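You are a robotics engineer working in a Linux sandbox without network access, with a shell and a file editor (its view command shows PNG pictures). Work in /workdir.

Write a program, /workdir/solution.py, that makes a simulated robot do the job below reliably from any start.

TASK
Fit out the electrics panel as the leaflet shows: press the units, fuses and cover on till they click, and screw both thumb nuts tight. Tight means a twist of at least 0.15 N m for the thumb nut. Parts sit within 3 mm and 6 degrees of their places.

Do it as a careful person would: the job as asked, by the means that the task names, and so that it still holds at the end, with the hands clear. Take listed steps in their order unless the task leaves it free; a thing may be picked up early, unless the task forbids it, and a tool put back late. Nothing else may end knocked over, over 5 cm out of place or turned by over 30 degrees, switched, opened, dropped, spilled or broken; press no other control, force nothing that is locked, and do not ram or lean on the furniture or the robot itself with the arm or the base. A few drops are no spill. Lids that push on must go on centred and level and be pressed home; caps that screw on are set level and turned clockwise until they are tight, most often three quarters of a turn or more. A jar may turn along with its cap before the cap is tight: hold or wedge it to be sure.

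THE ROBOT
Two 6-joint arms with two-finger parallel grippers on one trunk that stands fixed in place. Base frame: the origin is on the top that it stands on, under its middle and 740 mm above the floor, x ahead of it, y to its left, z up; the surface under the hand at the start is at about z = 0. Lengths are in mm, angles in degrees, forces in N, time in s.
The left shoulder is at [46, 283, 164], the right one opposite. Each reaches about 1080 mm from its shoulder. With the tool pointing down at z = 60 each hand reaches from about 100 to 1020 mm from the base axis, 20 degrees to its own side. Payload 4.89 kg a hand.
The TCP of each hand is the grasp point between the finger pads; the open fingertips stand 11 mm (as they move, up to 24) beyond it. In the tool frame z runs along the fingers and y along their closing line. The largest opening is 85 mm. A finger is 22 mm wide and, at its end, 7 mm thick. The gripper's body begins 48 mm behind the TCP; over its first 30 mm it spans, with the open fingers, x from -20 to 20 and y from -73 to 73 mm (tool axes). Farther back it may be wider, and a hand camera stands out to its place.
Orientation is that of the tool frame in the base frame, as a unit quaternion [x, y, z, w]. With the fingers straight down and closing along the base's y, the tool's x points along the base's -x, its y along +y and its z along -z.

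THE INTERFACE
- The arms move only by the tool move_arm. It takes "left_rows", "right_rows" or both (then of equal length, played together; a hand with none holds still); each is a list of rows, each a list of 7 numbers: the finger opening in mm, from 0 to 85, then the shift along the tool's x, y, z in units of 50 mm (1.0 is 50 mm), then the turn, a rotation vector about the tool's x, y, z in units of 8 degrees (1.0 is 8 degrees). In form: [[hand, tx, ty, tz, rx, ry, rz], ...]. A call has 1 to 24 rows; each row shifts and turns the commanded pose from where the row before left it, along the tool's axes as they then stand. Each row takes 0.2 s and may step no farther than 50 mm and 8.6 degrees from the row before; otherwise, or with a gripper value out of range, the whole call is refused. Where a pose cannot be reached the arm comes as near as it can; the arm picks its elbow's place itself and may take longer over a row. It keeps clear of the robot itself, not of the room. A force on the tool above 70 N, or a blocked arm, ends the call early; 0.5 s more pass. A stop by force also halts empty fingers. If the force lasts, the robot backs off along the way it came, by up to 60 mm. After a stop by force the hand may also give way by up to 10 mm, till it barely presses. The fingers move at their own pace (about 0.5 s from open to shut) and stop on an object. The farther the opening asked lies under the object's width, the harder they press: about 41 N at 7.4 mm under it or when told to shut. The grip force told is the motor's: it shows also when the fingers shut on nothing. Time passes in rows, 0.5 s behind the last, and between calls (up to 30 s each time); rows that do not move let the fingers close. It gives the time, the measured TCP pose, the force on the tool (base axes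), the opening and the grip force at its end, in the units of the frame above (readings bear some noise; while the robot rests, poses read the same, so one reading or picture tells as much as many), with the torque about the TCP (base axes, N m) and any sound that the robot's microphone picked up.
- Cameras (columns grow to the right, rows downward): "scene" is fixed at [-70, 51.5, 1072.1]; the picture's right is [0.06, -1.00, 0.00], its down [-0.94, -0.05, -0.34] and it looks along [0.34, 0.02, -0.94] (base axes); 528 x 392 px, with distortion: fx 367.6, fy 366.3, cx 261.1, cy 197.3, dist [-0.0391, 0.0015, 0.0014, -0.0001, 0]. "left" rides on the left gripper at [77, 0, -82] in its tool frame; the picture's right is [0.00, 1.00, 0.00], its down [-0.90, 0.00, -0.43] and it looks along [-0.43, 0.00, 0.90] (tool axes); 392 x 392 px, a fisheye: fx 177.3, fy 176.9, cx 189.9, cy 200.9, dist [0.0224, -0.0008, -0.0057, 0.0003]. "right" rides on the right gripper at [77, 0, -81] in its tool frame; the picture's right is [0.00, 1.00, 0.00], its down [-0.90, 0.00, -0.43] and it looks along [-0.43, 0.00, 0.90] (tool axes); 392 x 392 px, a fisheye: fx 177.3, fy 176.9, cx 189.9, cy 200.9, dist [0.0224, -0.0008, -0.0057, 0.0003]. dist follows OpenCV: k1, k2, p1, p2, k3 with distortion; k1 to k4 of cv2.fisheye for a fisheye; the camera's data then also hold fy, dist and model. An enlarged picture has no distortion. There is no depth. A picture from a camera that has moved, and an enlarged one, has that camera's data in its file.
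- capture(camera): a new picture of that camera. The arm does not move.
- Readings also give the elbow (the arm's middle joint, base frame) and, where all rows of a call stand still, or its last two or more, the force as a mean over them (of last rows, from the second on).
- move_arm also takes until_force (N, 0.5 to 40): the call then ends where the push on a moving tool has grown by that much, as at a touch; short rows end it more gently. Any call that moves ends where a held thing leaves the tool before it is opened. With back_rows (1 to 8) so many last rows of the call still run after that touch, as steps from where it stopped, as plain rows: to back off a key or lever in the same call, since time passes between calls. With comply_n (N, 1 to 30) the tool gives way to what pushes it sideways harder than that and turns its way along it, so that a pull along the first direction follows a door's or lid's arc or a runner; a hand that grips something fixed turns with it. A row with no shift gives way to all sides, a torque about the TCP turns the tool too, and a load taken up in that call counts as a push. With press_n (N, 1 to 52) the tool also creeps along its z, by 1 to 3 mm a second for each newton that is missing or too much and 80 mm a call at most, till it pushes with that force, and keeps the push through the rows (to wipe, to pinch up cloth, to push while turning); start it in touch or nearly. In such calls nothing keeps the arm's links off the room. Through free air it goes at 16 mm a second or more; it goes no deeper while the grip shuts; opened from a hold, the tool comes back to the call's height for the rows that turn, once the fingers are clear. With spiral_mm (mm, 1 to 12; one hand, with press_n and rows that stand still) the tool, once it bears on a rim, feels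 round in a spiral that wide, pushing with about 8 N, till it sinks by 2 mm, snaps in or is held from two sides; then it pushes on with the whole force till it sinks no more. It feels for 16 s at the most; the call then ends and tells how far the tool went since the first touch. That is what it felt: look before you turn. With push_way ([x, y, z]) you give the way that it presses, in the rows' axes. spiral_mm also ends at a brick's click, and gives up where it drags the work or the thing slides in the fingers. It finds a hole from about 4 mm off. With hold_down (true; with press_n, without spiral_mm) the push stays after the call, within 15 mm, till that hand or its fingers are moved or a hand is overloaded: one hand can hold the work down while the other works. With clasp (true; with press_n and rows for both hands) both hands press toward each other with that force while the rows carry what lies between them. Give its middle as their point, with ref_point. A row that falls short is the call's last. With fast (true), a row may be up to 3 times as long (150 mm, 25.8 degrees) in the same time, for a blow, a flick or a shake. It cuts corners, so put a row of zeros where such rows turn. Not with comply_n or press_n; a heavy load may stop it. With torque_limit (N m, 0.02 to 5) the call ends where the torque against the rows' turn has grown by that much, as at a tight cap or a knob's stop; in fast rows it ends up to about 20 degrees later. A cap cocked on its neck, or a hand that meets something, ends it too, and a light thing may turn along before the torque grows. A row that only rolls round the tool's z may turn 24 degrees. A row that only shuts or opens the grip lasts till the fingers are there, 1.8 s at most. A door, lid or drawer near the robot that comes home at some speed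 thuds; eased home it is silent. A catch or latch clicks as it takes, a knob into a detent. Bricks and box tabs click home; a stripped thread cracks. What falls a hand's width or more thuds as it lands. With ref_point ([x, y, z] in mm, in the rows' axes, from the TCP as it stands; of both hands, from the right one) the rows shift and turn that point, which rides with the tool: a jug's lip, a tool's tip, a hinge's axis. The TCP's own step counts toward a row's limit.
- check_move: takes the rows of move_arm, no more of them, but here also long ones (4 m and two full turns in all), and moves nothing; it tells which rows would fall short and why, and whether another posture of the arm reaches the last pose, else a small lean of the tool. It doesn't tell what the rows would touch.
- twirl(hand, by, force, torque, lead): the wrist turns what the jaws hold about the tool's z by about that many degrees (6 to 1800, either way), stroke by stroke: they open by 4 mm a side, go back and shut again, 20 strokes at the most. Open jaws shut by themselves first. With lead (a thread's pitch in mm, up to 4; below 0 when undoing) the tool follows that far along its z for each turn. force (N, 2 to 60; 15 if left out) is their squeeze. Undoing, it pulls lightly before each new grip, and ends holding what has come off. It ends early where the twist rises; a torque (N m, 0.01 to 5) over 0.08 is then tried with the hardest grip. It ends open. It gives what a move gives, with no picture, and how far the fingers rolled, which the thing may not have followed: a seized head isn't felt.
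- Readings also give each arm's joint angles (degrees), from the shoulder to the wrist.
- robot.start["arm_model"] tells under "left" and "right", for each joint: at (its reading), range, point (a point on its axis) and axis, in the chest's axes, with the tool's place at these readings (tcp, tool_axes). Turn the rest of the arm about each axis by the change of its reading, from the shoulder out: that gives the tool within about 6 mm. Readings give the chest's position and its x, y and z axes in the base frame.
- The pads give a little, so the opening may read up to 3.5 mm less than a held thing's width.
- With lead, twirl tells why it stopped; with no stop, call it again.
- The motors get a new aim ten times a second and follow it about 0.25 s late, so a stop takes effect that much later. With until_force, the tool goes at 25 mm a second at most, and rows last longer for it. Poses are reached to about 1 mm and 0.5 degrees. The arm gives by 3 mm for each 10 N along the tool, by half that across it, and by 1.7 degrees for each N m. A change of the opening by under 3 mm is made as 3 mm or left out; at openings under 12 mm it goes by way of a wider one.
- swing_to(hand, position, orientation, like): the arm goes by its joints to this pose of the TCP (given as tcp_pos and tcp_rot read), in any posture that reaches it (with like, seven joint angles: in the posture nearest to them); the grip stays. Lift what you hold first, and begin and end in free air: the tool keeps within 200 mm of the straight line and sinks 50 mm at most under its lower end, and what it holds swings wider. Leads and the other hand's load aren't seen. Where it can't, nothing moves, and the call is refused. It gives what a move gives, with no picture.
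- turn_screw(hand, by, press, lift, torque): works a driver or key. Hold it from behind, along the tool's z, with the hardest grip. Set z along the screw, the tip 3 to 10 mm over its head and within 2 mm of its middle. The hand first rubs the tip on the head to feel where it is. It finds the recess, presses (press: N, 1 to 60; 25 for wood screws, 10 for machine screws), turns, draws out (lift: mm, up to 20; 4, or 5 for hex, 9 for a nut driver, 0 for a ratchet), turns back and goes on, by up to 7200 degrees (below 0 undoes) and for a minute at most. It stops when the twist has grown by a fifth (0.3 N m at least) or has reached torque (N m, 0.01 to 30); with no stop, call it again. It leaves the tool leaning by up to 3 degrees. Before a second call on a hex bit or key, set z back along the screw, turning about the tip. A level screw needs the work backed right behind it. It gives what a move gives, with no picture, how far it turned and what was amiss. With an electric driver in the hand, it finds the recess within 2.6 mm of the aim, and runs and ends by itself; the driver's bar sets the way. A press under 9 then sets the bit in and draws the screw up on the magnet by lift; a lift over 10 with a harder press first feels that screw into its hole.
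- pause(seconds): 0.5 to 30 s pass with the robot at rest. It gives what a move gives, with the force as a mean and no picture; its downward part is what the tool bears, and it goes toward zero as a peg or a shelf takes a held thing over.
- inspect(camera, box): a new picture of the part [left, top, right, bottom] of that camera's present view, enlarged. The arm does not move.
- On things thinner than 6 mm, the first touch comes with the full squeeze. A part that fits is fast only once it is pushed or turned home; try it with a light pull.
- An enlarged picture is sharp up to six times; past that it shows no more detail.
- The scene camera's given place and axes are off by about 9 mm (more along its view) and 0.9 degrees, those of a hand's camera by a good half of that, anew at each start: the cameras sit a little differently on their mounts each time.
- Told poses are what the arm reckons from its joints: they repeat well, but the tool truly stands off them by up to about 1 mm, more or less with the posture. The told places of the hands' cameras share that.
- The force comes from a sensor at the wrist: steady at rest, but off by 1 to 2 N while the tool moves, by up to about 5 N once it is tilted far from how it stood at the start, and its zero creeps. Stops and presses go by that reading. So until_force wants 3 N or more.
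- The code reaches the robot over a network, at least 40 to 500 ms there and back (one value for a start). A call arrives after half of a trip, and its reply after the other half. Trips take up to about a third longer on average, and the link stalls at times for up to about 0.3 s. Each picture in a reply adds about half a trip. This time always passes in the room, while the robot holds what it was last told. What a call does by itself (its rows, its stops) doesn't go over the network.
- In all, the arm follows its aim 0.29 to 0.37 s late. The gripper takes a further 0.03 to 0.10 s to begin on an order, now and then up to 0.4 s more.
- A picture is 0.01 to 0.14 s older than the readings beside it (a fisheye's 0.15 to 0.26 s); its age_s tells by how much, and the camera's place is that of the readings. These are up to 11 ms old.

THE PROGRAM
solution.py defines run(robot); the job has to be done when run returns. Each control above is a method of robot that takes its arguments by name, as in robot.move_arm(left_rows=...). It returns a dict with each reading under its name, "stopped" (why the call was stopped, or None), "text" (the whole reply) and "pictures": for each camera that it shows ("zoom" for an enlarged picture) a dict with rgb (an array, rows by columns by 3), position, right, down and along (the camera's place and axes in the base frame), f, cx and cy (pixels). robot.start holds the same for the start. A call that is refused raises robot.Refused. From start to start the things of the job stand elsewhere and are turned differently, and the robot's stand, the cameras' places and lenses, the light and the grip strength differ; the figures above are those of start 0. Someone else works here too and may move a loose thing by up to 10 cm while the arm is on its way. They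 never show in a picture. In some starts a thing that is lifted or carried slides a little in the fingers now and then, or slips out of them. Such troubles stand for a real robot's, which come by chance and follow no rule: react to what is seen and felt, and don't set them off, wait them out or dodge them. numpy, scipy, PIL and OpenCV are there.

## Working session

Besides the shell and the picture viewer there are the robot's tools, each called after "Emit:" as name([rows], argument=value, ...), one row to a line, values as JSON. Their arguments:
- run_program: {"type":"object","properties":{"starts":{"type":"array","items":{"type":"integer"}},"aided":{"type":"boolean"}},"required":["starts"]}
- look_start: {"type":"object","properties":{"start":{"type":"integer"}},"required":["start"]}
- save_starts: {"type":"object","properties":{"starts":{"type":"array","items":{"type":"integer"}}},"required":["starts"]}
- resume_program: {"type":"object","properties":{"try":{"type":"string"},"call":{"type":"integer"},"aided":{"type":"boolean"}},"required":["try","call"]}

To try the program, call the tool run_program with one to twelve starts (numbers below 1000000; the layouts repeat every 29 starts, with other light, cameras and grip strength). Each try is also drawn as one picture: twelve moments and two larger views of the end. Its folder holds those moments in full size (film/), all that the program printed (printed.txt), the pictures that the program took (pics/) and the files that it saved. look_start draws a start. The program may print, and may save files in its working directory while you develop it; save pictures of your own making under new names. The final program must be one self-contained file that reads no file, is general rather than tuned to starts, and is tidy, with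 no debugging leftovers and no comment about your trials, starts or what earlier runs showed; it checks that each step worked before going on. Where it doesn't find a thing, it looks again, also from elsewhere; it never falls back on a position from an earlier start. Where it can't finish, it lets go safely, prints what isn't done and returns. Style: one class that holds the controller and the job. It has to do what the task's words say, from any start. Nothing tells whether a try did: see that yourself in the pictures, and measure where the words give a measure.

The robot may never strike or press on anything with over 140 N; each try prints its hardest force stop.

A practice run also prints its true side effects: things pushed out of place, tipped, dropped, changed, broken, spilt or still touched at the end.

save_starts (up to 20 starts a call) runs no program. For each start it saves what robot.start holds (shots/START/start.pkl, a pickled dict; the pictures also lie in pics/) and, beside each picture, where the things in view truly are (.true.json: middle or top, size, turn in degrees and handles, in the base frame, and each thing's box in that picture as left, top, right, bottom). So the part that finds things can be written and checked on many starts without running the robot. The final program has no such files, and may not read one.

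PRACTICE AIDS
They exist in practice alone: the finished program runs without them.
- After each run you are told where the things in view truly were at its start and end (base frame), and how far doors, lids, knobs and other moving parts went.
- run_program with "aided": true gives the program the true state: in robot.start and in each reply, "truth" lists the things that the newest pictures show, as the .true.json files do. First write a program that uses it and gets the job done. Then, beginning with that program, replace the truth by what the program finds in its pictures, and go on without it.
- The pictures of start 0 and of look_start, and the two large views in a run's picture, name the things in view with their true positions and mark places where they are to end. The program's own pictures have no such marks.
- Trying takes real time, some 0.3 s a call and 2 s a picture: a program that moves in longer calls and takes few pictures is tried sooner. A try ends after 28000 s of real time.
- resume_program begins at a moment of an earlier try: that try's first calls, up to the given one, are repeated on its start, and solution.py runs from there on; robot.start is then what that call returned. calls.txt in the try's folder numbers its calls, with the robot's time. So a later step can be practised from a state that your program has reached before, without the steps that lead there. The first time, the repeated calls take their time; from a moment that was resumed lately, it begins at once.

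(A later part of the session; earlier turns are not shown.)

```bash
cd /workdir; cat dev/src/e_regions.py dev/src/f_grasp.py dev/src/m_move.py
```

```text
# ----------------------------------------------------------------------------
# Finding shapes by their colours. A sight is a view whose pixels tell, for each
# colour, how much they speak for (+1) or against (-1) a surface of that colour.
# ----------------------------------------------------------------------------

COLOUR_WEIGHTS = np.float32([  # for each of the COLOURS, the weights of the terms in colour_terms
    (6.9, 7.8, 14.5, -1.8, -20.8, -3.3, 12.5, 0.1, 18.9, 1.2, 3.7, -0.8, -1.0, 3.9, 5.1, -1.2),
    (4.8, 6.4, -2.6, -0.9, -15.5, 2.9, 6.2, 8.0, -9.6, -0.1, 7.4, 1.9, -0.9, 1.1, 3.8, 2.2),
    (-0.6, 0.0, 13.2, -0.7, 7.1, -0.4, -1.1, 5.4, 10.3, -3.0, 1.6, 3.3, -0.2, -1.0, -5.9, 0.5),
    (-1.6, 4.4, 7.9, -0.1, 6.5, -1.1, 5.4, 6.0, 5.0, 2.5, 1.3, 2.1, -0.4, -1.4, -2.1, 0.7),
    (-2.9, -1.5, -3.4, 5.8, 1.9, -1.4, 7.7, -20.5, 0.5, 5.4, -4.5, -3.4, 1.5, 0.6, -1.2, 1.5),
    (-4.5, -5.1, -7.5, -1.1, 6.6, 3.5, -6.1, -1.2, 3.4, -4.3, -9.1, 0.7, 1.9, -4.1, 2.4, 0.9),
    (-3.8, -6.7, -2.3, -2.4, 8.9, 2.4, 6.3, 6.6, 1.5, -4.2, -1.6, 5.4, -0.2, 0.6, 3.1, 1.6),
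    (2.5, -18.9, -4.9, -1.0, -2.4, -1.9, -7.6, -15.9, -8.5, -3.5, -1.8, -1.0, -0.7, 4.8, 1.7, -4.1),
    (-0.8, 13.7, -14.8, 2.2, 7.7, -0.7, -23.3, 11.3, -21.5, 5.9, 3.1, -8.2, 0.0, -4.6, -6.9, -2.1)])
GROUND = [COLOURS.index("mat"), COLOURS.index("wood")]
GROUND_CHROMA = np.array([(-0.21, -0.15), (0.18, -0.26)])


def chroma(rgb):
    """Two numbers for the colour, whatever the brightness, and one for the brightness."""
    logs = np.log(rgb.astype(np.float32) + 12)
    return logs @ np.float32([[1, 0, 1 / 3], [-1, -1, 1 / 3], [0, 1, 1 / 3]])


def colour_cast(views):
    """How the colours of the mat and the board differ in these pictures from those under white light."""
    pixels = np.vstack([chroma(view.rgb[::6, ::6]).reshape(-1, 3)[:, :2] for view in views])
    cast = np.zeros(2)
    for width in (0.12, 0.09, 0.07, 0.06, 0.06):
        misses = pixels[:, None] - GROUND_CHROMA - cast
        weights = np.exp(-np.sum(misses ** 2, 2) / (2 * width ** 2))
        cast += np.einsum("ij,ijk->k", weights, misses) / weights.sum()
    return cast


def colour_terms(view, cast):
    """For each pixel: terms made of its colour, its brightness and that of the ground round it."""
    c = chroma(cv2.GaussianBlur(view.rgb, (0, 0), 0.8)) - np.float32([*cast, 4.7])
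    few = c[::8, ::8]
    ground = np.exp(-np.sum((few[..., None, :2] - GROUND_CHROMA) ** 2, -1) / (2 * 0.06 ** 2))
    sums = np.dstack([(ground * (few[..., 2:] - [-0.15, 0.15])).sum(-1), ground.sum(-1)])
    sums = cv2.GaussianBlur(sums, (0, 0), 8) + 0.2 * sums.mean((0, 1)) + [0, 1e-3]
    lit = cv2.resize(np.float32(sums[..., 0] / sums[..., 1]), c.shape[1::-1])
    u, v, b = np.moveaxis(c, -1, 0)
    s, d = np.hypot(u, v), b - lit
    return np.dstack([np.ones_like(u), u, v, b, s, d, u * u, u * v, v * v, u * b, v * b, s * b, b * b, u * d, v * d, d * d])


def evidence(view, cast):
    if "evidence" not in view.tones:
        merit = colour_terms(view, cast) @ COLOUR_WEIGHTS.T
        shares = np.exp(merit - merit.max(-1, keepdims=True))
        shares /= shares.sum(-1, keepdims=True)
        ground = shares[..., GROUND].sum(-1, keepdims=True)
        odds = np.log((shares + 0.02) / (ground + 0.3 * (1 - ground - shares).clip(0) + 0.02))
        view.tones["evidence"] = np.ascontiguousarray((odds / 3).clip(-1, 1).transpose(2, 0, 1)[:GROUND[0]])
    return view.tones["evidence"]


def sight(view, cast, point, radius, blur, solids, size=96):
    """The evidence round the point, blurred by so many mm. What the robot or the solids hide counts for nothing,
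    nor does their colour where they lie behind."""
    eye = view.camera[:3, 3]
    distance = np.linalg.norm(point - eye)
    camera = frame(eye, point - eye, view.camera[:3, 0])
    grid = np.stack(np.meshgrid(*[np.linspace(-radius, radius, size)] * 2), -1)
    plane = point + grid @ camera[:3, :2].T
    uv = project(view, plane)
    some = plane[1::3, 1::3].reshape(-1, 3)
    blind = hidden(some, eye, view.screens, 2.0) | shaded(some, eye, *view.arms)
    known = np.ones((GROUND[0], len(some)), bool)
    for s in solids:
        if gaps(eye + np.linspace(0, 1.8, 25)[:, None] * (point - eye), [s]).min() < 1.5 * radius + 20:
            front = hidden(some, eye, [s], 1.0)
            blind |= front
            if COLOURS.index(s.colour) < len(known):
                known[COLOURS.index(s.colour)] &= ~hidden(eye + 1.8 * (some - eye), eye, [s], 1.0)

    def full(mask):
        return mask.reshape(size // 3, -1).repeat(3, 0).repeat(3, 1)

    shown = in_picture(view, uv, 1) & ~full(blind)
    shown[[0, -1]] = shown[:, [0, -1]] = False
    maps = [sample(plain, uv) * shown for plain in evidence(view, cast)]
    sigma = blur * size / (2 * radius)
    maps = [cv2.GaussianBlur(np.where(full(sure), one, np.minimum(one, 0)), (0, 0), sigma) for one, sure in zip(maps, known)]
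    shades = sample(tone(view, max(0.8, 0.7 * radius / size * view.f / distance)), uv)
    du, dv = (cv2.Sobel(shades, cv2.CV_32F, *order) / 8 for order in ((1, 0), (0, 1)))
    streaks = np.dstack([np.sum(dv * dv - du * du, 2), -2 * np.sum(du * dv, 2)])
    streaks *= (shown / (np.sum(du * du + dv * dv, 2) + 0.07 ** 2))[..., None]
    return Record(f=distance * (size - 1) / (2 * radius), size=size, camera=camera, distance=distance,
                  streaks=cv2.GaussianBlur(streaks, (0, 0), sigma) * np.hypot(sigma, 1), maps=np.vstack(maps), shown=shown[size // 3:-size // 3, size // 3:-size // 3].mean())


def seen_in(s, poses, points):
    """The poses in the sight's frame, the direction toward its eye in theirs, and the points' pixels and nearness."""
    A = np.float32(inverse(s.camera) @ poses)
    v = A[:, :3, :3] @ points.T + A[:, :3, 3:]
    toward = unit(-np.einsum("mij,mi->mj", A[:, :3, :3], v.mean(2))).astype(np.float32)
    near = 1 / np.maximum(v[:, 2], 1)
    u, w = ((v[:, i] * near * np.float32(s.f) + np.float32(s.size - 1) / 2).clip(0, s.size - 1) for i in (0, 1))
    return A, toward, u, w, near


def coverage(skin, poses, sights):
    """For each pose: the evidence summed over the shape as the sights show it, and the shape's area in them."""
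    total = np.zeros((2, len(poses)))
    for s in sights:
        _, toward, u, w, near = seen_in(s, poses, skin.points)
        areas = np.maximum(toward @ skin.facing.T, 0) * skin.seen[(toward @ DIRECTIONS.T).argmax(1)] * near ** 2
        found = cv2.remap(s.maps, u, w + np.float32(skin.colours * s.size), cv2.INTER_LINEAR)
        total += np.array([np.sum(areas * found, 1), areas.sum(1)]) * s.distance ** 2
    return total


def likeness(sketch, poses, sights):
    """For each pose: how well the streaks in the sights run along the shape's edges (1 at best)."""
    total = np.zeros(len(poses))
    for s in sights:
        A, toward, u, w, _ = seen_in(s, poses, sketch.points)
        du, dw = np.moveaxis(A[:, :2, :3] @ sketch.ways.T, 1, 0)
        found = cv2.remap(s.streaks, u, w, cv2.INTER_LINEAR)
        along = (found[..., 0] * (du * du - dw * dw) + found[..., 1] * 2 * du * dw) / (du * du + dw * dw + 1e-6)
        lengths = sketch.lengths[(toward @ DIRECTIONS.T).argmax(1)]
        total += np.sum(lengths * along.clip(-0.3, 1), 1) / (0.7 * lengths.sum(1) + 0.3 * sketch.usual)
    return total / len(sights)


def jittered(poses, spread, random):
    steps = random.normal(size=(len(poses), 6)) * spread * random.uniform(0.2, 1.2, (len(poses), 1))
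    result = poses.copy()
    result[:, :3, :3] = turn(steps[:, 3:]) @ poses[:, :3, :3]
    result[:, :3, 3] += steps[:, :3]
    return result


def climb(merit, poses, spread, counts, random, tries=6):
    """Improves ever fewer of the best poses by ever smaller random steps. Returns them, the best first."""
    merits = merit(poses)
    for count, scale in zip(counts, np.geomspace(1, 0.25, len(counts))):
        best = np.argsort(-merits)[:count]
        poses, merits = poses[best], merits[best]
        trials = jittered(poses.repeat(tries, 0), np.multiply(spread, scale), random)
        gains = merit(trials).reshape(-1, tries)
        better = gains.max(1) > merits
        poses[better] = trials.reshape(-1, tries, 4, 4)[better, gains.argmax(1)[better]]
        merits = np.maximum(merits, gains.max(1))
    return poses[np.argsort(-merits)], -np.sort(-merits)


# ----------------------------------------------------------------------------
# Ways to hold a part. A grasp is the tool's pose in the part's frame.
# ----------------------------------------------------------------------------

HALF_TURN = pose(rotation=turn(Z * 180))
RELEASE = 6.0  # how much wider than a part the fingers open to let go of it


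def is_rough(hold):
    """Whether the hold leaves it open how the part turns, and so how narrow it is, between the pads."""
    return hold.least < hold.width


def face_of(part, hold):
    """A grid over the face that a pad may press on, in the plane through the part's middle."""
    up = hold.low + (np.arange(16) + 0.5) / 16 * (hold.high - hold.low) - part.shape.size[2] / 2
    across = ((np.arange(21) + 0.5) / 21 - 0.5) * (hold.breadth or 8)
    return up[:, None, None] * Z + across[:, None] * np.cross(Z, hold.axis)


def firmness(part, hold, tools):
    """How well these grasps hold: more for a large patch under the pads, less for one beside the part's middle."""
    inside = np.einsum("nij,abj->nabi", np.linalg.inv(tools)[:, :3], np.insert(face_of(part, hold), 3, 1, axis=2))
    aside = inside[..., 0]
    under = (np.abs(aside) < 11) & (inside[..., 2] < tip_reach(hold.width))
    if not hold.breadth:
        under &= under.all(2, keepdims=True)
    area = under.mean((1, 2)) * (hold.high - hold.low) * (hold.breadth or 8)
    lever = np.sum(aside * under, (1, 2)) / (under.sum((1, 2)) + 1e-9) + np.einsum("ni,ni->n", tools[:, :3, 0], tools[:, :3, 3])
    return np.where(area > 14, 0.5 * np.log(area.clip(1, 400) / 400) - np.abs(lever) / 25, -np.inf)


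def grasps_of(part, hold, way, centred=False):
    """Grasps by a pair of faces with the fingers along the way, at all depths and places that hold."""
    R = frame((0, 0, 0), way, np.cross(hold.axis, way))[:3, :3]
    aside, _, along = (face_of(part, hold).reshape(-1, 3) @ R).T
    bites = [bite for bite in np.geomspace(3.5, 28, 14) if bite < np.ptp(along) + 6]
    places = [0] if centred else aside.mean() + np.linspace(-1, 1, 15) * min(np.ptp(aside) / 2 + 8, 35)
    tools = np.array([pose(R @ (s, 0, along.min() + bite - tip_reach(hold.width)), R) for bite in bites for s in places])
    worth = firmness(part, hold, tools) - 0.5 * np.maximum(5 - np.repeat(bites, len(places)), 0)
    return Record(hold=hold, tools=tools[worth > -np.inf], worth=worth[worth > -np.inf])


def can_fit_by(part, hold, grasps, slack=0.0):
    """Which grasps come from above, near the part's middle, and no deeper than its place allows."""
    nut, tips = part.name == "thumb nut", grasps[:, :3, 3] + grasps[:, :3, 2] * tip_reach(hold.width)
    lean, off = angle_between(grasps[:, :3, 2], -Z), np.linalg.norm((tips - 5 * grasps[:, :3, 2])[:, :2], axis=1)
    bite = part.shape.size[2] / 2 - tips[:, 2] + 8 * np.sin(np.radians(lean))
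    return (lean < (6 if nut else 20)) & (off < (1.5 if nut else 8) + slack / 2) & (bite < hold.deepest + slack)


def holds_of(part, axis, count):
    """The part's pairs of faces; of a round one, that many from this axis on."""
    if part.holds[0].breadth:
        return part.holds
    return [Record(**{**vars(part.holds[0]), "axis": turn(Z * 180 * i / count) @ axis}) for i in range(count)]


def top_grasps(part, axis):
    """The grasps from above by which a part can be fitted."""
    groups = [grasps_of(part, hold, -Z, centred=True) for hold in holds_of(part, axis, 2)]
    return [Record(hold=g.hold, tools=g.tools[fine], worth=g.worth[fine])
            for g in groups for fine in [can_fit_by(part, g.hold, g.tools)] if fine.any()]


def room_beside(hold, tools, other):
    """The gaps between fingers that hold a part at each of the tools and those that come for it by the other grasps."""
    mine, theirs = gripper(hold.width)[:4], fingers(other.hold.width + 10, other.hold.width)[:4]
    poses = np.linalg.inv(tools)[:, None] @ other.tools
    crossing = angle_between(poses[..., :3, 2], Z) < 55
    return np.where(crossing, -np.inf, separation(theirs, poses.reshape(-1, 4, 4), mine).reshape(crossing.shape))


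def handover_worth(gap):
    return np.where(gap > 0.6, 0.35 * np.log(gap.clip(0.1, 4) / 4), -np.inf)


def onward_worth(part, hold, tools):
    """How well the other hand could take the part from above out of each of these grasps."""
    return np.max([(other.worth + handover_worth(room_beside(hold, tools, other))).max(1) for other in top_grasps(part, hold.axis)], 0)


class PanelFitter:
    """Fits out the electrics panel. A step that fails raises RuntimeError and is tried again."""

    def __init__(self, robot):
        self.robot = robot
        self.reading = robot.start
        self.random = np.random.default_rng(0)
        self.aim = {hand: self.tool(hand) for hand in HANDS}
        self.jaws = {hand: 85.0 for hand in HANDS}
        self.held = {hand: None for hand in HANDS}
        self.lens = {hand: robot.start["pictures"][hand] for hand in HANDS}
        self.told_mount = {hand: inverse(self.tool(hand)) @ camera_pose(self.lens[hand]) for hand in HANDS}
        self.mount = dict(self.told_mount)
        self.fixtures = {"room": ROOM + STAND, "unseen": UNSEEN}
        self.cast, self.panel = {}, {}
        self.parts = new_parts()
        self.surveyed = self.clicked = False

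    # ------------------------------------------------------------------------
    # Readings and plain moves
    # ------------------------------------------------------------------------

    def tool(self, hand):
        return pose(self.reading[hand + "_tcp_pos"], Rotation.from_quat(self.reading[hand + "_tcp_rot"]).as_matrix())

    def joints(self, hand):
        return np.delete(np.array(self.reading[hand + "_joint angles"], float), 2)

    def opening(self, hand):
        return self.reading[hand + "_opening"]

    def force(self, hand):
        return np.array(self.reading.get(hand + "_mean force") or self.reading[hand + "_contact_force"], float)

    def call(self, control, **arguments):
        try:
            self.reading = getattr(self.robot, control)(**arguments)
        except self.robot.Refused as refusal:
            raise RuntimeError(f"{control} was refused: {refusal}") from refusal
        self.clicked |= any(sound in str(self.reading.get("heard")) for sound in ("snap", "click"))
        return self.reading

    def take_aim(self, hand):
        """After a call that ended by feel, the aim is where the tool would spring to without its load."""
        T = self.tool(hand)
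        self.aim[hand] = moved(T, -T[:3, :3] @ (self.force(hand) @ T[:3, :3] * [0.15, 0.15, 0.3]))

    def follow(self, hand, poses, **options):
        """Plays the poses as rows. Returns why that stopped, or None."""
        for first in range(0, len(poses), 24):
            some = poses[first:first + 24]
            steps = [inverse(A) @ B for A, B in zip([self.aim[hand]] + some, some)]
            rows = [np.r_[self.jaws[hand], step[:3, 3] / 50, turn_of(step) / 8].tolist() for step in steps]
            stopped = self.call("move_arm", **{hand + "_rows": rows}, **options)["stopped"]
            self.aim[hand] = some[-1]
            if stopped or "press_n" in options:
                self.take_aim(hand)
            if stopped:
                return stopped
        return None

    def line(self, A, B, step=48.0):
        change = difference(B, A)
        count = int(max(np.linalg.norm(change[:3]) / step, np.linalg.norm(change[3:]) / min(8.0, step / 3))) + 1
        return [nudged(A, change * (i + 1) / count) for i in range(count)]

    def travel(self, hand, poses, exact):
        """Moves through free air. If it has to be exact, what is left over at the end is made up for."""
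        goal = poses[-1]
        for _ in range(3):
            stopped = self.follow(hand, poses + [goal] * (exact < 2))
            if stopped:
                raise RuntimeError(f"the {hand} hand was stopped: {stopped}")
            miss = difference(goal, self.tool(hand))
            if max(np.linalg.norm(miss[:3]), np.linalg.norm(miss[3:])) <= exact:
                return
            self.aim[hand] = self.tool(hand)
            poses = self.line(self.aim[hand], goal)
        if np.linalg.norm(miss[:3]) > exact + 4:
            raise RuntimeError(f"the {hand} hand falls short")

    def slide(self, hand, T, step=48.0, exact=4.0):
        self.travel(hand, self.line(self.aim[hand], T, step), exact)

    def rest(self, hand, rows=2):
        self.follow(hand, [self.aim[hand]] * rows)

    def grip(self, hand, opening):
        self.jaws[hand] = float(np.clip(opening, 0, 85))
        self.rest(hand, 1)
        return self.opening(hand)

    def feel(self, hand, T, force=4.0, step=2.0):
        """Goes toward T till it touches something. Tells whether it did."""
        return self.follow(hand, self.line(self.aim[hand], T, step), until_force=force) is not None

    # ------------------------------------------------------------------------
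    # Keeping clear of things
    # ------------------------------------------------------------------------

    def obstacles(self, but=None, near=None):
        """The solids of all that is known, or of what is near (a point, a distance)."""
        solids = [s for group in self.fixtures.values() for s in group]
        for part in self.parts:
            if part.pose is not None and part is not but and not part.hand:
                solids += placed(part.shape.solids, part.pose)
        return [s for s in solids if near is None or gaps(near[0], [s]) < near[1]]

    def load_balls(self, hand):
        balls, part = hand_balls(self.opening(hand)), self.held[hand]
        if part:
            balls = np.vstack([balls, np.c_[apply(part.in_hand, part.balls[:, :3]), part.balls[:, 3]]])
        return balls

    def room(self, hand, joints, balls, solids, other=None):
        """For rows of joint angles: the least gap from the arm and the balls on its tool to the solids, itself and the other arm."""
        middles, radii = arm_balls(hand, joints, balls)
        least = (gaps(middles[:, FIXED_BALLS:], solids) - radii[FIXED_BALLS:]).min(1)
        pairs = [(slice(WRIST_BALLS, None), middles[:, :TRUNK_BALLS], radii[:TRUNK_BALLS])]
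        if other is not None:
            pairs.append((slice(None), *arm_balls(OTHER[hand], other, self.load_balls(OTHER[hand]))))
        for mine, theirs, their_radii in pairs:
            apart = np.linalg.norm(middles[:, mine, None] - theirs[:, None], axis=-1)
            least = np.minimum(least, (apart - radii[mine, None] - their_radii).min((1, 2)))
        return least

    def route(self, hand, goal):
        """Joint angles along a clear way to the goal that keeps above all loose things; None if none is found."""
        ends = np.array([self.joints(hand), goal])
        around = self.load_balls(hand), self.obstacles(), self.joints(OTHER[hand])
        rooms, tools = self.room(hand, ends, *around), arm_links(hand, ends)[0]

        def clear(joints, wanted):
            places = arm_links(hand, joints)[0][:, :3, 3]
            away = places[:, None] - tools[:, :3, 3]
            margin = (rooms - 2 + np.linalg.norm(away, axis=2) * wanted / 180).min(1).clip(None, wanted)
            high = (places[:, 2] > TRAVEL_HEIGHT - 15) | (np.linalg.norm(away[..., :2], axis=2).min(1) < 15)
            steady = wrist_reach(joints) > min(LEAST_REACH, wrist_reach(ends[0])) - 5
            return high & steady & (self.room(hand, joints, *around) >= margin)

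        def leg(a, b):
            return np.linspace(a, b, int(np.abs((b - a) * JOINT_SWING).max() / 12) + 2)

        raised = [solve_arm(hand, moved(T, Z * (height - T[2, 3])))
                  for T in tools for height in (TRAVEL_HEIGHT, 190, 250, 330, 450) if height > T[2, 3]]
        upright = [np.r_[bearing, STOWED[1:]] for bearing in (*ends[:, 0], RESTING[0])]
        known = np.array([*ends, *(q for q in raised if q is not None), *upright, RESTING])
        for count, wanted in ((0, 20), (200, 20), (300, 10)):
            shares = self.random.uniform(-0.3, 1.3, (count, 1)).clip(0, 1)
            extra = ends[0] + shares * (ends[1] - ends[0]) + self.random.normal(0, 35, (count, 6)) * self.random.random((count, 1))
            nodes = np.vstack([known, extra.clip(*JOINT_RANGE.T)])
            nodes = np.vstack([ends, nodes[2:][clear(nodes, wanted)[2:]]])
            lengths = np.linalg.norm((nodes[:, None] - nodes) * JOINT_SWING, axis=2) + 40
            checked = set()
            while len(checked) < 400:
                before = dijkstra(lengths, indices=1, return_predecessors=True)[1]
                path = [0]
                while path[-1] not in (1, -9999):
                    path.append(before[path[-1]])
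                if path[-1] != 1:
                    break
                for a, b in set(zip(path, path[1:])) - checked:
                    checked.add((a, b))
                    way = leg(nodes[a], nodes[b])
                    if not all(clear(some, wanted).all() for some in (way[len(way) // 8 // 2::len(way) // 8 + 1], way)):
                        lengths[a, b] = lengths[b, a] = np.inf
                if np.isfinite(lengths[path[:-1], path[1:]]).all():
                    return np.vstack([leg(nodes[a], nodes[b]) for a, b in zip(path, path[1:])])
        return None

    def go(self, hand, T, opening=None, exact=4.0):
        """Takes the tool to T by a clear way. The fingers narrow before it, or widen after it."""
        if opening is not None and opening < self.jaws[hand]:
            self.grip(hand, opening)
        goal = solve_arm(hand, T)
        way = None if goal is None else self.route(hand, goal)
        if way is None:
            raise RuntimeError(f"there is no clear way for the {hand} hand")
        poses, last = [], self.aim[hand]
        tools = list(arm_links(hand, way)[0][:-1]) + [T]
        for here, ahead in zip(tools, tools[1:]):
            if len(self.line(last, ahead)) > 1:
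                poses += self.line(last, here)
                last = here
        self.travel(hand, poses + self.line(last, T), exact)
        if opening not in (None, self.jaws[hand]):
            self.grip(hand, opening)

    def park(self, hand, joints=RESTING):
        if np.abs(self.joints(hand) - joints).max() > 3:
            self.go(hand, arm_links(hand, joints)[0][0])

    def make_room(self, hand, point):
        """Takes the other arm out of the way of work at the point."""
        other = OTHER[hand]
        if np.linalg.norm(point[:2] - ARM_BASE[:2] * [1, SIDE[other]]) < 380:
            self.park(other, STOWED)
        elif self.joints(other)[0] < 100:
            self.park(other)

    # ------------------------------------------------------------------------
    # Pictures
    # ------------------------------------------------------------------------

    def look(self, hand, point, radius):
        """An enlarged picture, from where the hand is, of a ball round the point."""
        window = fisheye_window(self.lens[hand], apply(inverse(self.tool(hand) @ self.mount[hand]), point), radius)
        picture = self.robot.inspect(camera=hand, box=window)["pictures"]["zoom"]
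        tool = camera_pose(picture) @ inverse(self.told_mount[hand])
        return Record(rgb=picture["rgb"], f=picture["f"], centre=np.array([picture["cx"], picture["cy"]]),
                      hand=hand, tool=tool, camera=tool @ self.mount[hand], tones={},
                      screens=placed(gripper(self.opening(hand))[:-1], tool), arms=self.arms_in_view(hand, self.joints(hand)))

    def arms_in_view(self, hand, joints):
        own = arm_balls(hand, joints, NO_BALLS)
        other = arm_balls(OTHER[hand], self.joints(OTHER[hand]), hand_balls(self.opening(OTHER[hand])))
        return np.vstack([own[0][0, :TRUNK_BALLS], other[0][0]]), np.r_[own[1][:TRUNK_BALLS], other[1]]

    def camera_at(self, hand, position, yaw):
        """The pose, fingers down, that puts the hand's camera at the position."""
        T = pointing_down((0, 0, 0), yaw)
        return moved(T, position - (T @ self.mount[hand])[:3, 3])
```

```bash
cd /workdir; cat dev/src/n_look.py
```

```text
    def vantages(self, hand, point, radius, count, part):
        """Tool poses from which the hand's camera sees a ball round the point from different sides."""
        options = []
        for yaw, bearing, slant, farther in itertools.product(range(0, 360, 30), (0, -50, 50, -95, 95), (28, 12), (0, 80)):
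            way = turn(Z * (yaw + bearing)) @ turn(Y * -slant) @ Z
            T = self.camera_at(hand, point + (225 + radius / 2 + farther) * way, yaw)
            q = solve_arm(hand, T)
            if q is not None:
                aside = angle_between(-way, (T @ self.mount[hand])[:3, 2]) + radius / 3
                options.append((T, q, way, slant / 4 - farther / 10 - 2 * max(aside - 45, 0)))
        if not options:
            return []
        poses, joints, ways, merits = (np.array(column) for column in zip(*options))
        merits += self.random.normal(0, 8 * misses_at(part, point), len(merits))
        merits[self.room(hand, joints, hand_balls(85), self.obstacles(), self.joints(OTHER[hand])) < 24] = -np.inf
        ring = point + np.c_[outline(6) * min(radius * 0.6, 25), np.full(6, 5)]
        tall = [s for s in self.obstacles(but=part) if s.corners[..., 2].max() > 60]
        chosen, last, spread = [], self.joints(hand), np.full(len(poses), 42.0)
        while len(chosen) < count:
            worth = merits + spread - np.abs((joints - last) * JOINT_SWING).max(1) / (30 if chosen else 60)
            best = worth.argmax()
            if worth[best] < -60:
                break
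            eye = (poses[best] @ self.mount[hand])[:3, 3]
            merits[best] = -np.inf
            if np.mean(hidden(ring, eye, tall) | shaded(ring, eye, *self.arms_in_view(hand, joints[best]))) < 0.3:
                chosen.append(poses[best])
                last, spread = joints[best], np.minimum(spread, angle_between(ways, ways[best]))
        return chosen

    def tour(self, hand, point, radius, part):
        """Takes the hand to up to three vantages of a ball round the point, and yields at each."""
        self.make_room(hand, point)
        for T in self.vantages(hand, point, radius, 3, part):
            try:
                self.go(hand, T, 85, exact=1.9)
            except RuntimeError:
                self.trouble()
                continue
            yield

    def survey(self):
        """Pictures of the whole table from above. Each further survey takes them from somewhat other places."""
        views, shift = [], self.random.uniform(-30, 30, 3) * self.surveyed
        self.surveyed = True
        for hand, place in STATIONS:
            under = np.array([*place, 0.0])
            self.make_room(hand, under)
            self.go(hand, self.camera_at(hand, under + 400 * Z + shift, 0), 85, exact=1.9)
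            views += [self.look(hand, under + [30, aside, 0], 175) for aside in (-135, 135)]
        return views

    def panel_views(self, hand, panel):
        """Pairs of pictures of the panel, with the hand turned differently for each."""
        self.make_room(hand, panel[:3, 3])
        pairs = []
        for yaw, ahead, aside in ((-75, -25, 120), (-15, -70, -50), (25, -70, 40), (95, -5, -120)):
            place = apply(panel, (ahead, -aside * SIDE[hand], 300))
            self.go(hand, self.camera_at(hand, place, -yaw * SIDE[hand]), 85, exact=1.9)
            pairs.append([self.look(hand, apply(panel, spot), 95) for spot in PANEL_SPOTS])
        return pairs

    def sights(self, views, point, radius, blur, solids=(), size=96):
        """The sights of the point in those views that show it."""
        views = [view for view in views if in_picture(view, project(view, point), -radius * view.f / 900)]
        sights = [sight(view, self.cast[view.hand], point, radius, blur, solids, size) for view in views]
        return [s for s in sights if s.shown > 0.15]

    def find_fixture(self, model, views, middle, spread, solids):
        """Where a big thing that stands level is, within the spread (x, y, yaw) of the middle."""
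        point = middle + model.hull.mean(0)
        sights = self.sights(views, point, max(spread) + max(model.size) / 2 + 30, 5, solids, 144)
        poses = np.array([pose(middle + [x, y, 0], turn(Z * yaw))
                          for x, y, yaw in self.random.uniform(-1, 1, (500, 3)) * spread])
        scale = coverage(model.skin, poses, sights)[1].mean() * np.mean([s.shown for s in sights] or 0) + 1000

        def merit(some):
            astray = (np.abs(np.c_[some[:, :2, 3] - middle[:2], turn_of(some)[:, 2]]) - spread).clip(0).sum(1)
            return coverage(model.skin, some, sights)[0] / scale + 2 * likeness(model.sketch, some, sights) - astray / 10

        poses, merits = climb(merit, poses, (16, 16, 0, 0, 0, 3), (24, 16, 10, 8, 6, 4, 4, 3, 3), self.random)
        return poses[0], merits[0]

    def calibrate(self, hand, panel, pairs):
        """Finds from the pairs of views how the hand's camera truly sits, and the panel as this arm reckons it."""
        seen = []
        for views in pairs:
            sights = [s for view, spot in zip(views, PANEL_SPOTS)
                      for s in self.sights([view], apply(panel, spot), 105, 1.5, size=144)]
            poses = jittered(panel[None].repeat(300, 0), (8, 8, 8, 0.2, 0.2, 1.5), self.random)
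            poses, _ = climb(lambda some: coverage(PANEL.skin, some, sights)[0], poses, (2.5, 2.5, 4, 0.3, 0.3, 0.8),
                             (12, 8, 6, 4, 4, 3, 3, 3), self.random)
            T, borne = fit_edges(PANEL, poses[0], views, (2.5, 2, 1.5, 1, 1, 0.8), play=0.05, slack=(30,) * 6)
            if borne > 0.4:
                seen.append((views[0].tool, inverse(views[0].camera) @ T))
        if len(seen) < 3:
            raise RuntimeError(f"the {hand} camera did not make out the panel")

        def unpack(x):
            return nudged(self.told_mount[hand], x[:6]), pose((x[6], x[7], 0), turn(Z * x[8]))

        def misses(x):
            mount, T = unpack(x)
            return np.concatenate([difference(tool @ mount @ there, T) / ([0.6] * 3 + [0.12] * 3) for tool, there in seen]
                                  + [x[:6] / ([8] * 3 + [0.7] * 3)] + [(apply(mount @ there, tips) - tips).ravel() / 0.15 for there in pads])

        pads, tips = [], np.array([[0, 30, 10], [0, -30, 10]])
        x = least_squares(misses, np.r_[np.zeros(6), panel[:2, 3], turn_of(panel)[2]]).x
        self.mount[hand] = unpack(x)[0]
        for opening in (66, 50):
            self.grip(hand, opening)
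            self.rest(hand)
            view = self.look(hand, self.tool(hand)[:3, 3], 48)
            view.screens = []
            T, borne = self.refit(pad_shape(self.opening(hand)), view.tool, view, 1.2, (2, 2, 2, 0.3, 0.3, 0.3))
            self.say("pads", hand, round(borne, 2), difference(inverse(view.tool) @ T, np.eye(4)))
            if borne > 0.5:
                pads.append(inverse(view.camera) @ T)
        self.mount[hand], self.panel[hand] = unpack(least_squares(misses, x).x)

    def refit(self, model, T, view, reach, slack):
        """Fits a shape that is nearly at T to one view. The slack is along the axes of the tool that took it."""
        shifts = np.vstack([np.zeros(2), outline(6) * 1.4 * reach]) @ view.camera[:3, :2].T
        fits = [fit_edges(model, T, [view], reach * np.array([1.4, 1, 0.8, 0.6, 0.5]), 0.05, slack, view.tool[:3, :3], moved(T, shift))
                for shift in shifts]
        return max(fits, key=lambda fit: fit[1] - 0.004 * np.sum((difference(fit[0], T)[:3] / max(slack[:3])) ** 2))

    def settled(self, model, poses, ground):
        """The poses raised or lowered till the shape rests on the ground."""
        points = model.hull[::len(model.hull) // 60 + 1] @ poses[:, :3, :3].transpose(0, 2, 1) + poses[:, None, :3, 3]
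        result = poses.copy()
        result[:, 2, 3] -= (points[..., 2] - heights(points, ground)).min(1)
        return result

    def guesses(self, model, point, spread, count):
        """Ways in which a part may lie near the point: mostly on one of its faces, else leaning."""
        faces = np.array([turn(v) for v in ((0, 0, 0), (0, 0, 0), (180, 0, 0), (90, 0, 0), (-90, 0, 0), (0, 90, 0), (0, -90, 0))])
        leans = self.random.normal(0, 25, (count, 3)) * (self.random.random((count, 1)) < 0.6)
        poses = np.tile(pose(point), (count, 1, 1))
        poses[:, :3, :3] = (turn(Z * self.random.uniform(0, 360, (count, 1))) @ turn(leans)
                            @ faces[self.random.integers(len(faces), size=count)])
        poses[:, :2, 3] += self.random.normal(0, spread / 2, (count, 2))
        return poses

    def search(self, part, views, point, spread, fine):
        """The pose near the point that best explains the views, and how well it does (0 to 1)."""
        model, radius = part.shape, part.radius
        solids = self.obstacles(but=part, near=(point, 250))
        ground = [s for s in solids if gaps(point, [s]) < radius + spread + 10 and s.corners[..., 2].max() < point[2] + radius]
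        screens = [s for s in solids if COLOURS.index(s.colour) not in GROUND]
        sights = self.sights(views, point, 1.25 * radius + spread + 5, radius / 14, screens)
        if not sights:
            return None, 0.0
        scale = len(sights) * np.prod(model.size) ** (2 / 3)

        homes = [] if part.home is None else [self.panel[views[0].hand] @ part.home]
        homes = [T for T in homes if np.linalg.norm(T[:3, 3] - point) < radius]

        def merit(poses):
            hovering = np.abs(poses[:, 2, 3] - self.settled(model, poses, ground)[:, 2, 3])
            for T in homes:
                hovering = np.minimum(hovering, np.linalg.norm(poses[:, :3, 3] - T[:3, 3], axis=1))
            return coverage(model.skin, poses, sights)[0] / scale + 1.5 * likeness(model.sketch, poses, sights) - 0.2 * np.log1p((hovering / (4 + radius / 8)) ** 2)

        poses = np.array([*self.settled(model, self.guesses(model, point, spread, 700), ground), *homes * 3])
        step = radius / 10 + spread / 5
        poses, merits = climb(merit, poses, (step, step, step, 14, 14, 14), (70, 50, 40, 30, 24, 20, 16, 16), self.random)
        if not fine:
            sunk = np.mean(gaps(apply(poses[0], model.skin.points), screens) < 0)
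            colour = np.divide(*coverage(model.skin, poses[:1], sights))[0]
            return poses[0], 0.6 * colour + likeness(model.sketch, poses[:1], sights)[0] - sunk
        views = [Record(**{**vars(view), "screens": view.screens + screens}) for view in views]
        reaches = np.array([3, 2.2, 1.6, 1.2, 1, 0.8]) * np.clip(radius / 25, 0.6, 1.4)
        poses, borne = map(np.array, zip(*[fit_edges(model, T, views, reaches) for T in distinct(part, poses)[:5] + homes]))
        best = np.argmax(borne + 0.3 * merit(poses))
        colour = np.divide(*coverage(model.skin, poses, sights))[best]
        return poses[best], min(borne[best] + 0.5 * colour, 2.4 * borne[best], 0.8 + 2 * colour)

    def in_work_area(self, points):
        """Which points lie on the mat and within the robot's reach, not behind the basket or the leaflet."""
        x, y, _ = apply(inverse(self.panel["right"]), points).T
        return (points[:, 0] > 20) & (y > -540) & (y < 560) & (x < np.where(np.abs(y) < 140, 185, 330))

    def blobs(self, part, views):
        """Places where the views show a patch of about the part's size and colour, the clearest first."""
        skin, solids, size = part.shape.skin, self.obstacles(but=part), np.sort(part.shape.size)
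        areas = np.bincount(skin.colours, np.linalg.norm(skin.facing, axis=1))
        floors = [s for s in solids if s.corners[..., 2].max() < 60]
        found = []
        for view, colour in itertools.product(views, np.flatnonzero(areas > 0.2 * areas.sum())):
            eye, shown = view.camera[:3, 3], evidence(view, self.cast[view.hand])[colour].clip(0)
            for s in solids[len(ROOM):] + view.screens:
                corners = s.corners.reshape(-1, 3)
                alike = s.colour == COLOURS[colour] or corners[:, 2].max() > 80 or {s.colour, COLOURS[colour]} == {"dark", "light"}
                if alike and apply(inverse(view.camera), corners)[:, 2].min() > 20:
                    cv2.fillConvexPoly(shown, cv2.convexHull(project(view, corners).astype(np.int32)), 0)
            sigma = np.sqrt(size[1] * size[2]) / 3 * view.f / eye[2]
            response = cv2.GaussianBlur(shown, (0, 0), sigma) - cv2.GaussianBlur(shown, (0, 0), 2 * sigma)
            peaks = np.argwhere((response > 0.04) & (response == cv2.dilate(response, np.ones((9, 9)))))
            rays = np.c_[(peaks[:, ::-1] - view.centre) / view.f, np.ones(len(peaks))] @ view.camera[:3, :3].T
            points = eye + rays * (10 - eye[2]) / rays[:, 2:]
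            points = eye + rays * (heights(points, floors)[:, None] + (size[0] + size[1]) / 4 - eye[2]) / rays[:, 2:]
            fine = self.in_work_area(points) & ~shaded(points, eye, *view.arms) & (gaps(points, solids) > -3)
            fine &= ~hidden(points, eye, self.fixtures["basket"] + self.fixtures["leaflet"], 3.0)
            found += zip(response[tuple(peaks[fine].T)], points[fine])
        places = []
        for _, point in sorted(found, key=lambda blob: -blob[0]):
            if all(np.linalg.norm(point - other) > 0.7 * part.radius + 4 for other in places):
                places.append(point)
        return places

    def spot_parts(self, views):
        """Finds roughly how the missing parts lie, the large ones first so that nothing small is seen in them."""
        for part in sorted(self.parts, key=lambda part: -np.sort(part.shape.size)[1:].prod()):
            if part.pose is None:
                best = 0.3
                for point in self.blobs(part, views)[:5]:
                    T, quality = self.search(part, views, point, 3 + part.radius / 4, fine=False)
                    quality -= 0.2 * misses_at(part, point)
                    if quality > best:
                        best, part.pose, part.examined = quality, T, False
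                self.note_spot(part, best)

    def place_fixtures(self, views, panel):
        """Enters the panel with its board, and the leaflet and the basket that stand by it."""
        solids = placed(PANEL.solids + BOARD, panel)
        leaflet, _ = self.find_fixture(LEAFLET_FOOT, views, apply(panel, (166, 10, 0)), (16, 70, 4), solids)
        basket, _ = self.find_fixture(BASKET, views, apply(panel, (0, 530, 0)), (120, 60, 6), solids)
        self.fixtures.update(unseen=[], panel=solids, leaflet=placed(LEAFLET, leaflet), basket=placed(BASKET.solids, basket))

    def explore(self):
        """Finds the panel and what stands round it, calibrates both cameras on it, and finds the parts."""
        views = self.survey()
        self.cast = {hand: colour_cast([view for view in views if view.hand == hand]) for hand in HANDS}
        panel, quality = self.find_fixture(PLATE, views, np.array([340.0, -20, 0]), (110, 220, 20), STAND)
        self.say("plate", panel[:2, 3], round(quality, 2))
        if quality < 0.8:
            raise RuntimeError("the panel was not found")
        self.place_fixtures(views, panel)
        for hand in ("right", "left"):
            self.calibrate(hand, panel, self.panel_views(hand, panel))
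        for view in views:
            view.camera = view.tool @ self.mount[view.hand]
        self.place_fixtures(views, between(self.panel["left"], self.panel["right"], 0.5))
        self.keep(views)
        self.spot_parts(views)

    def find_again(self, part):
        """Looks for a part round where it was last, and if that fails for all loose parts all over the table."""
        point, part.last_at = part.last_at, None
        if point is not None:
            hand = self.hands_for(point)[0]
            self.spot_parts([self.look(hand, point, 150) for _ in self.tour(hand, point, 150, part)])
        if part.pose is None:
            views = self.survey()
            for other in self.parts:
                if not other.fitted:
                    other.pose = None
            self.spot_parts(views)
        if part.pose is None:
            raise RuntimeError("it is nowhere to be seen")
```

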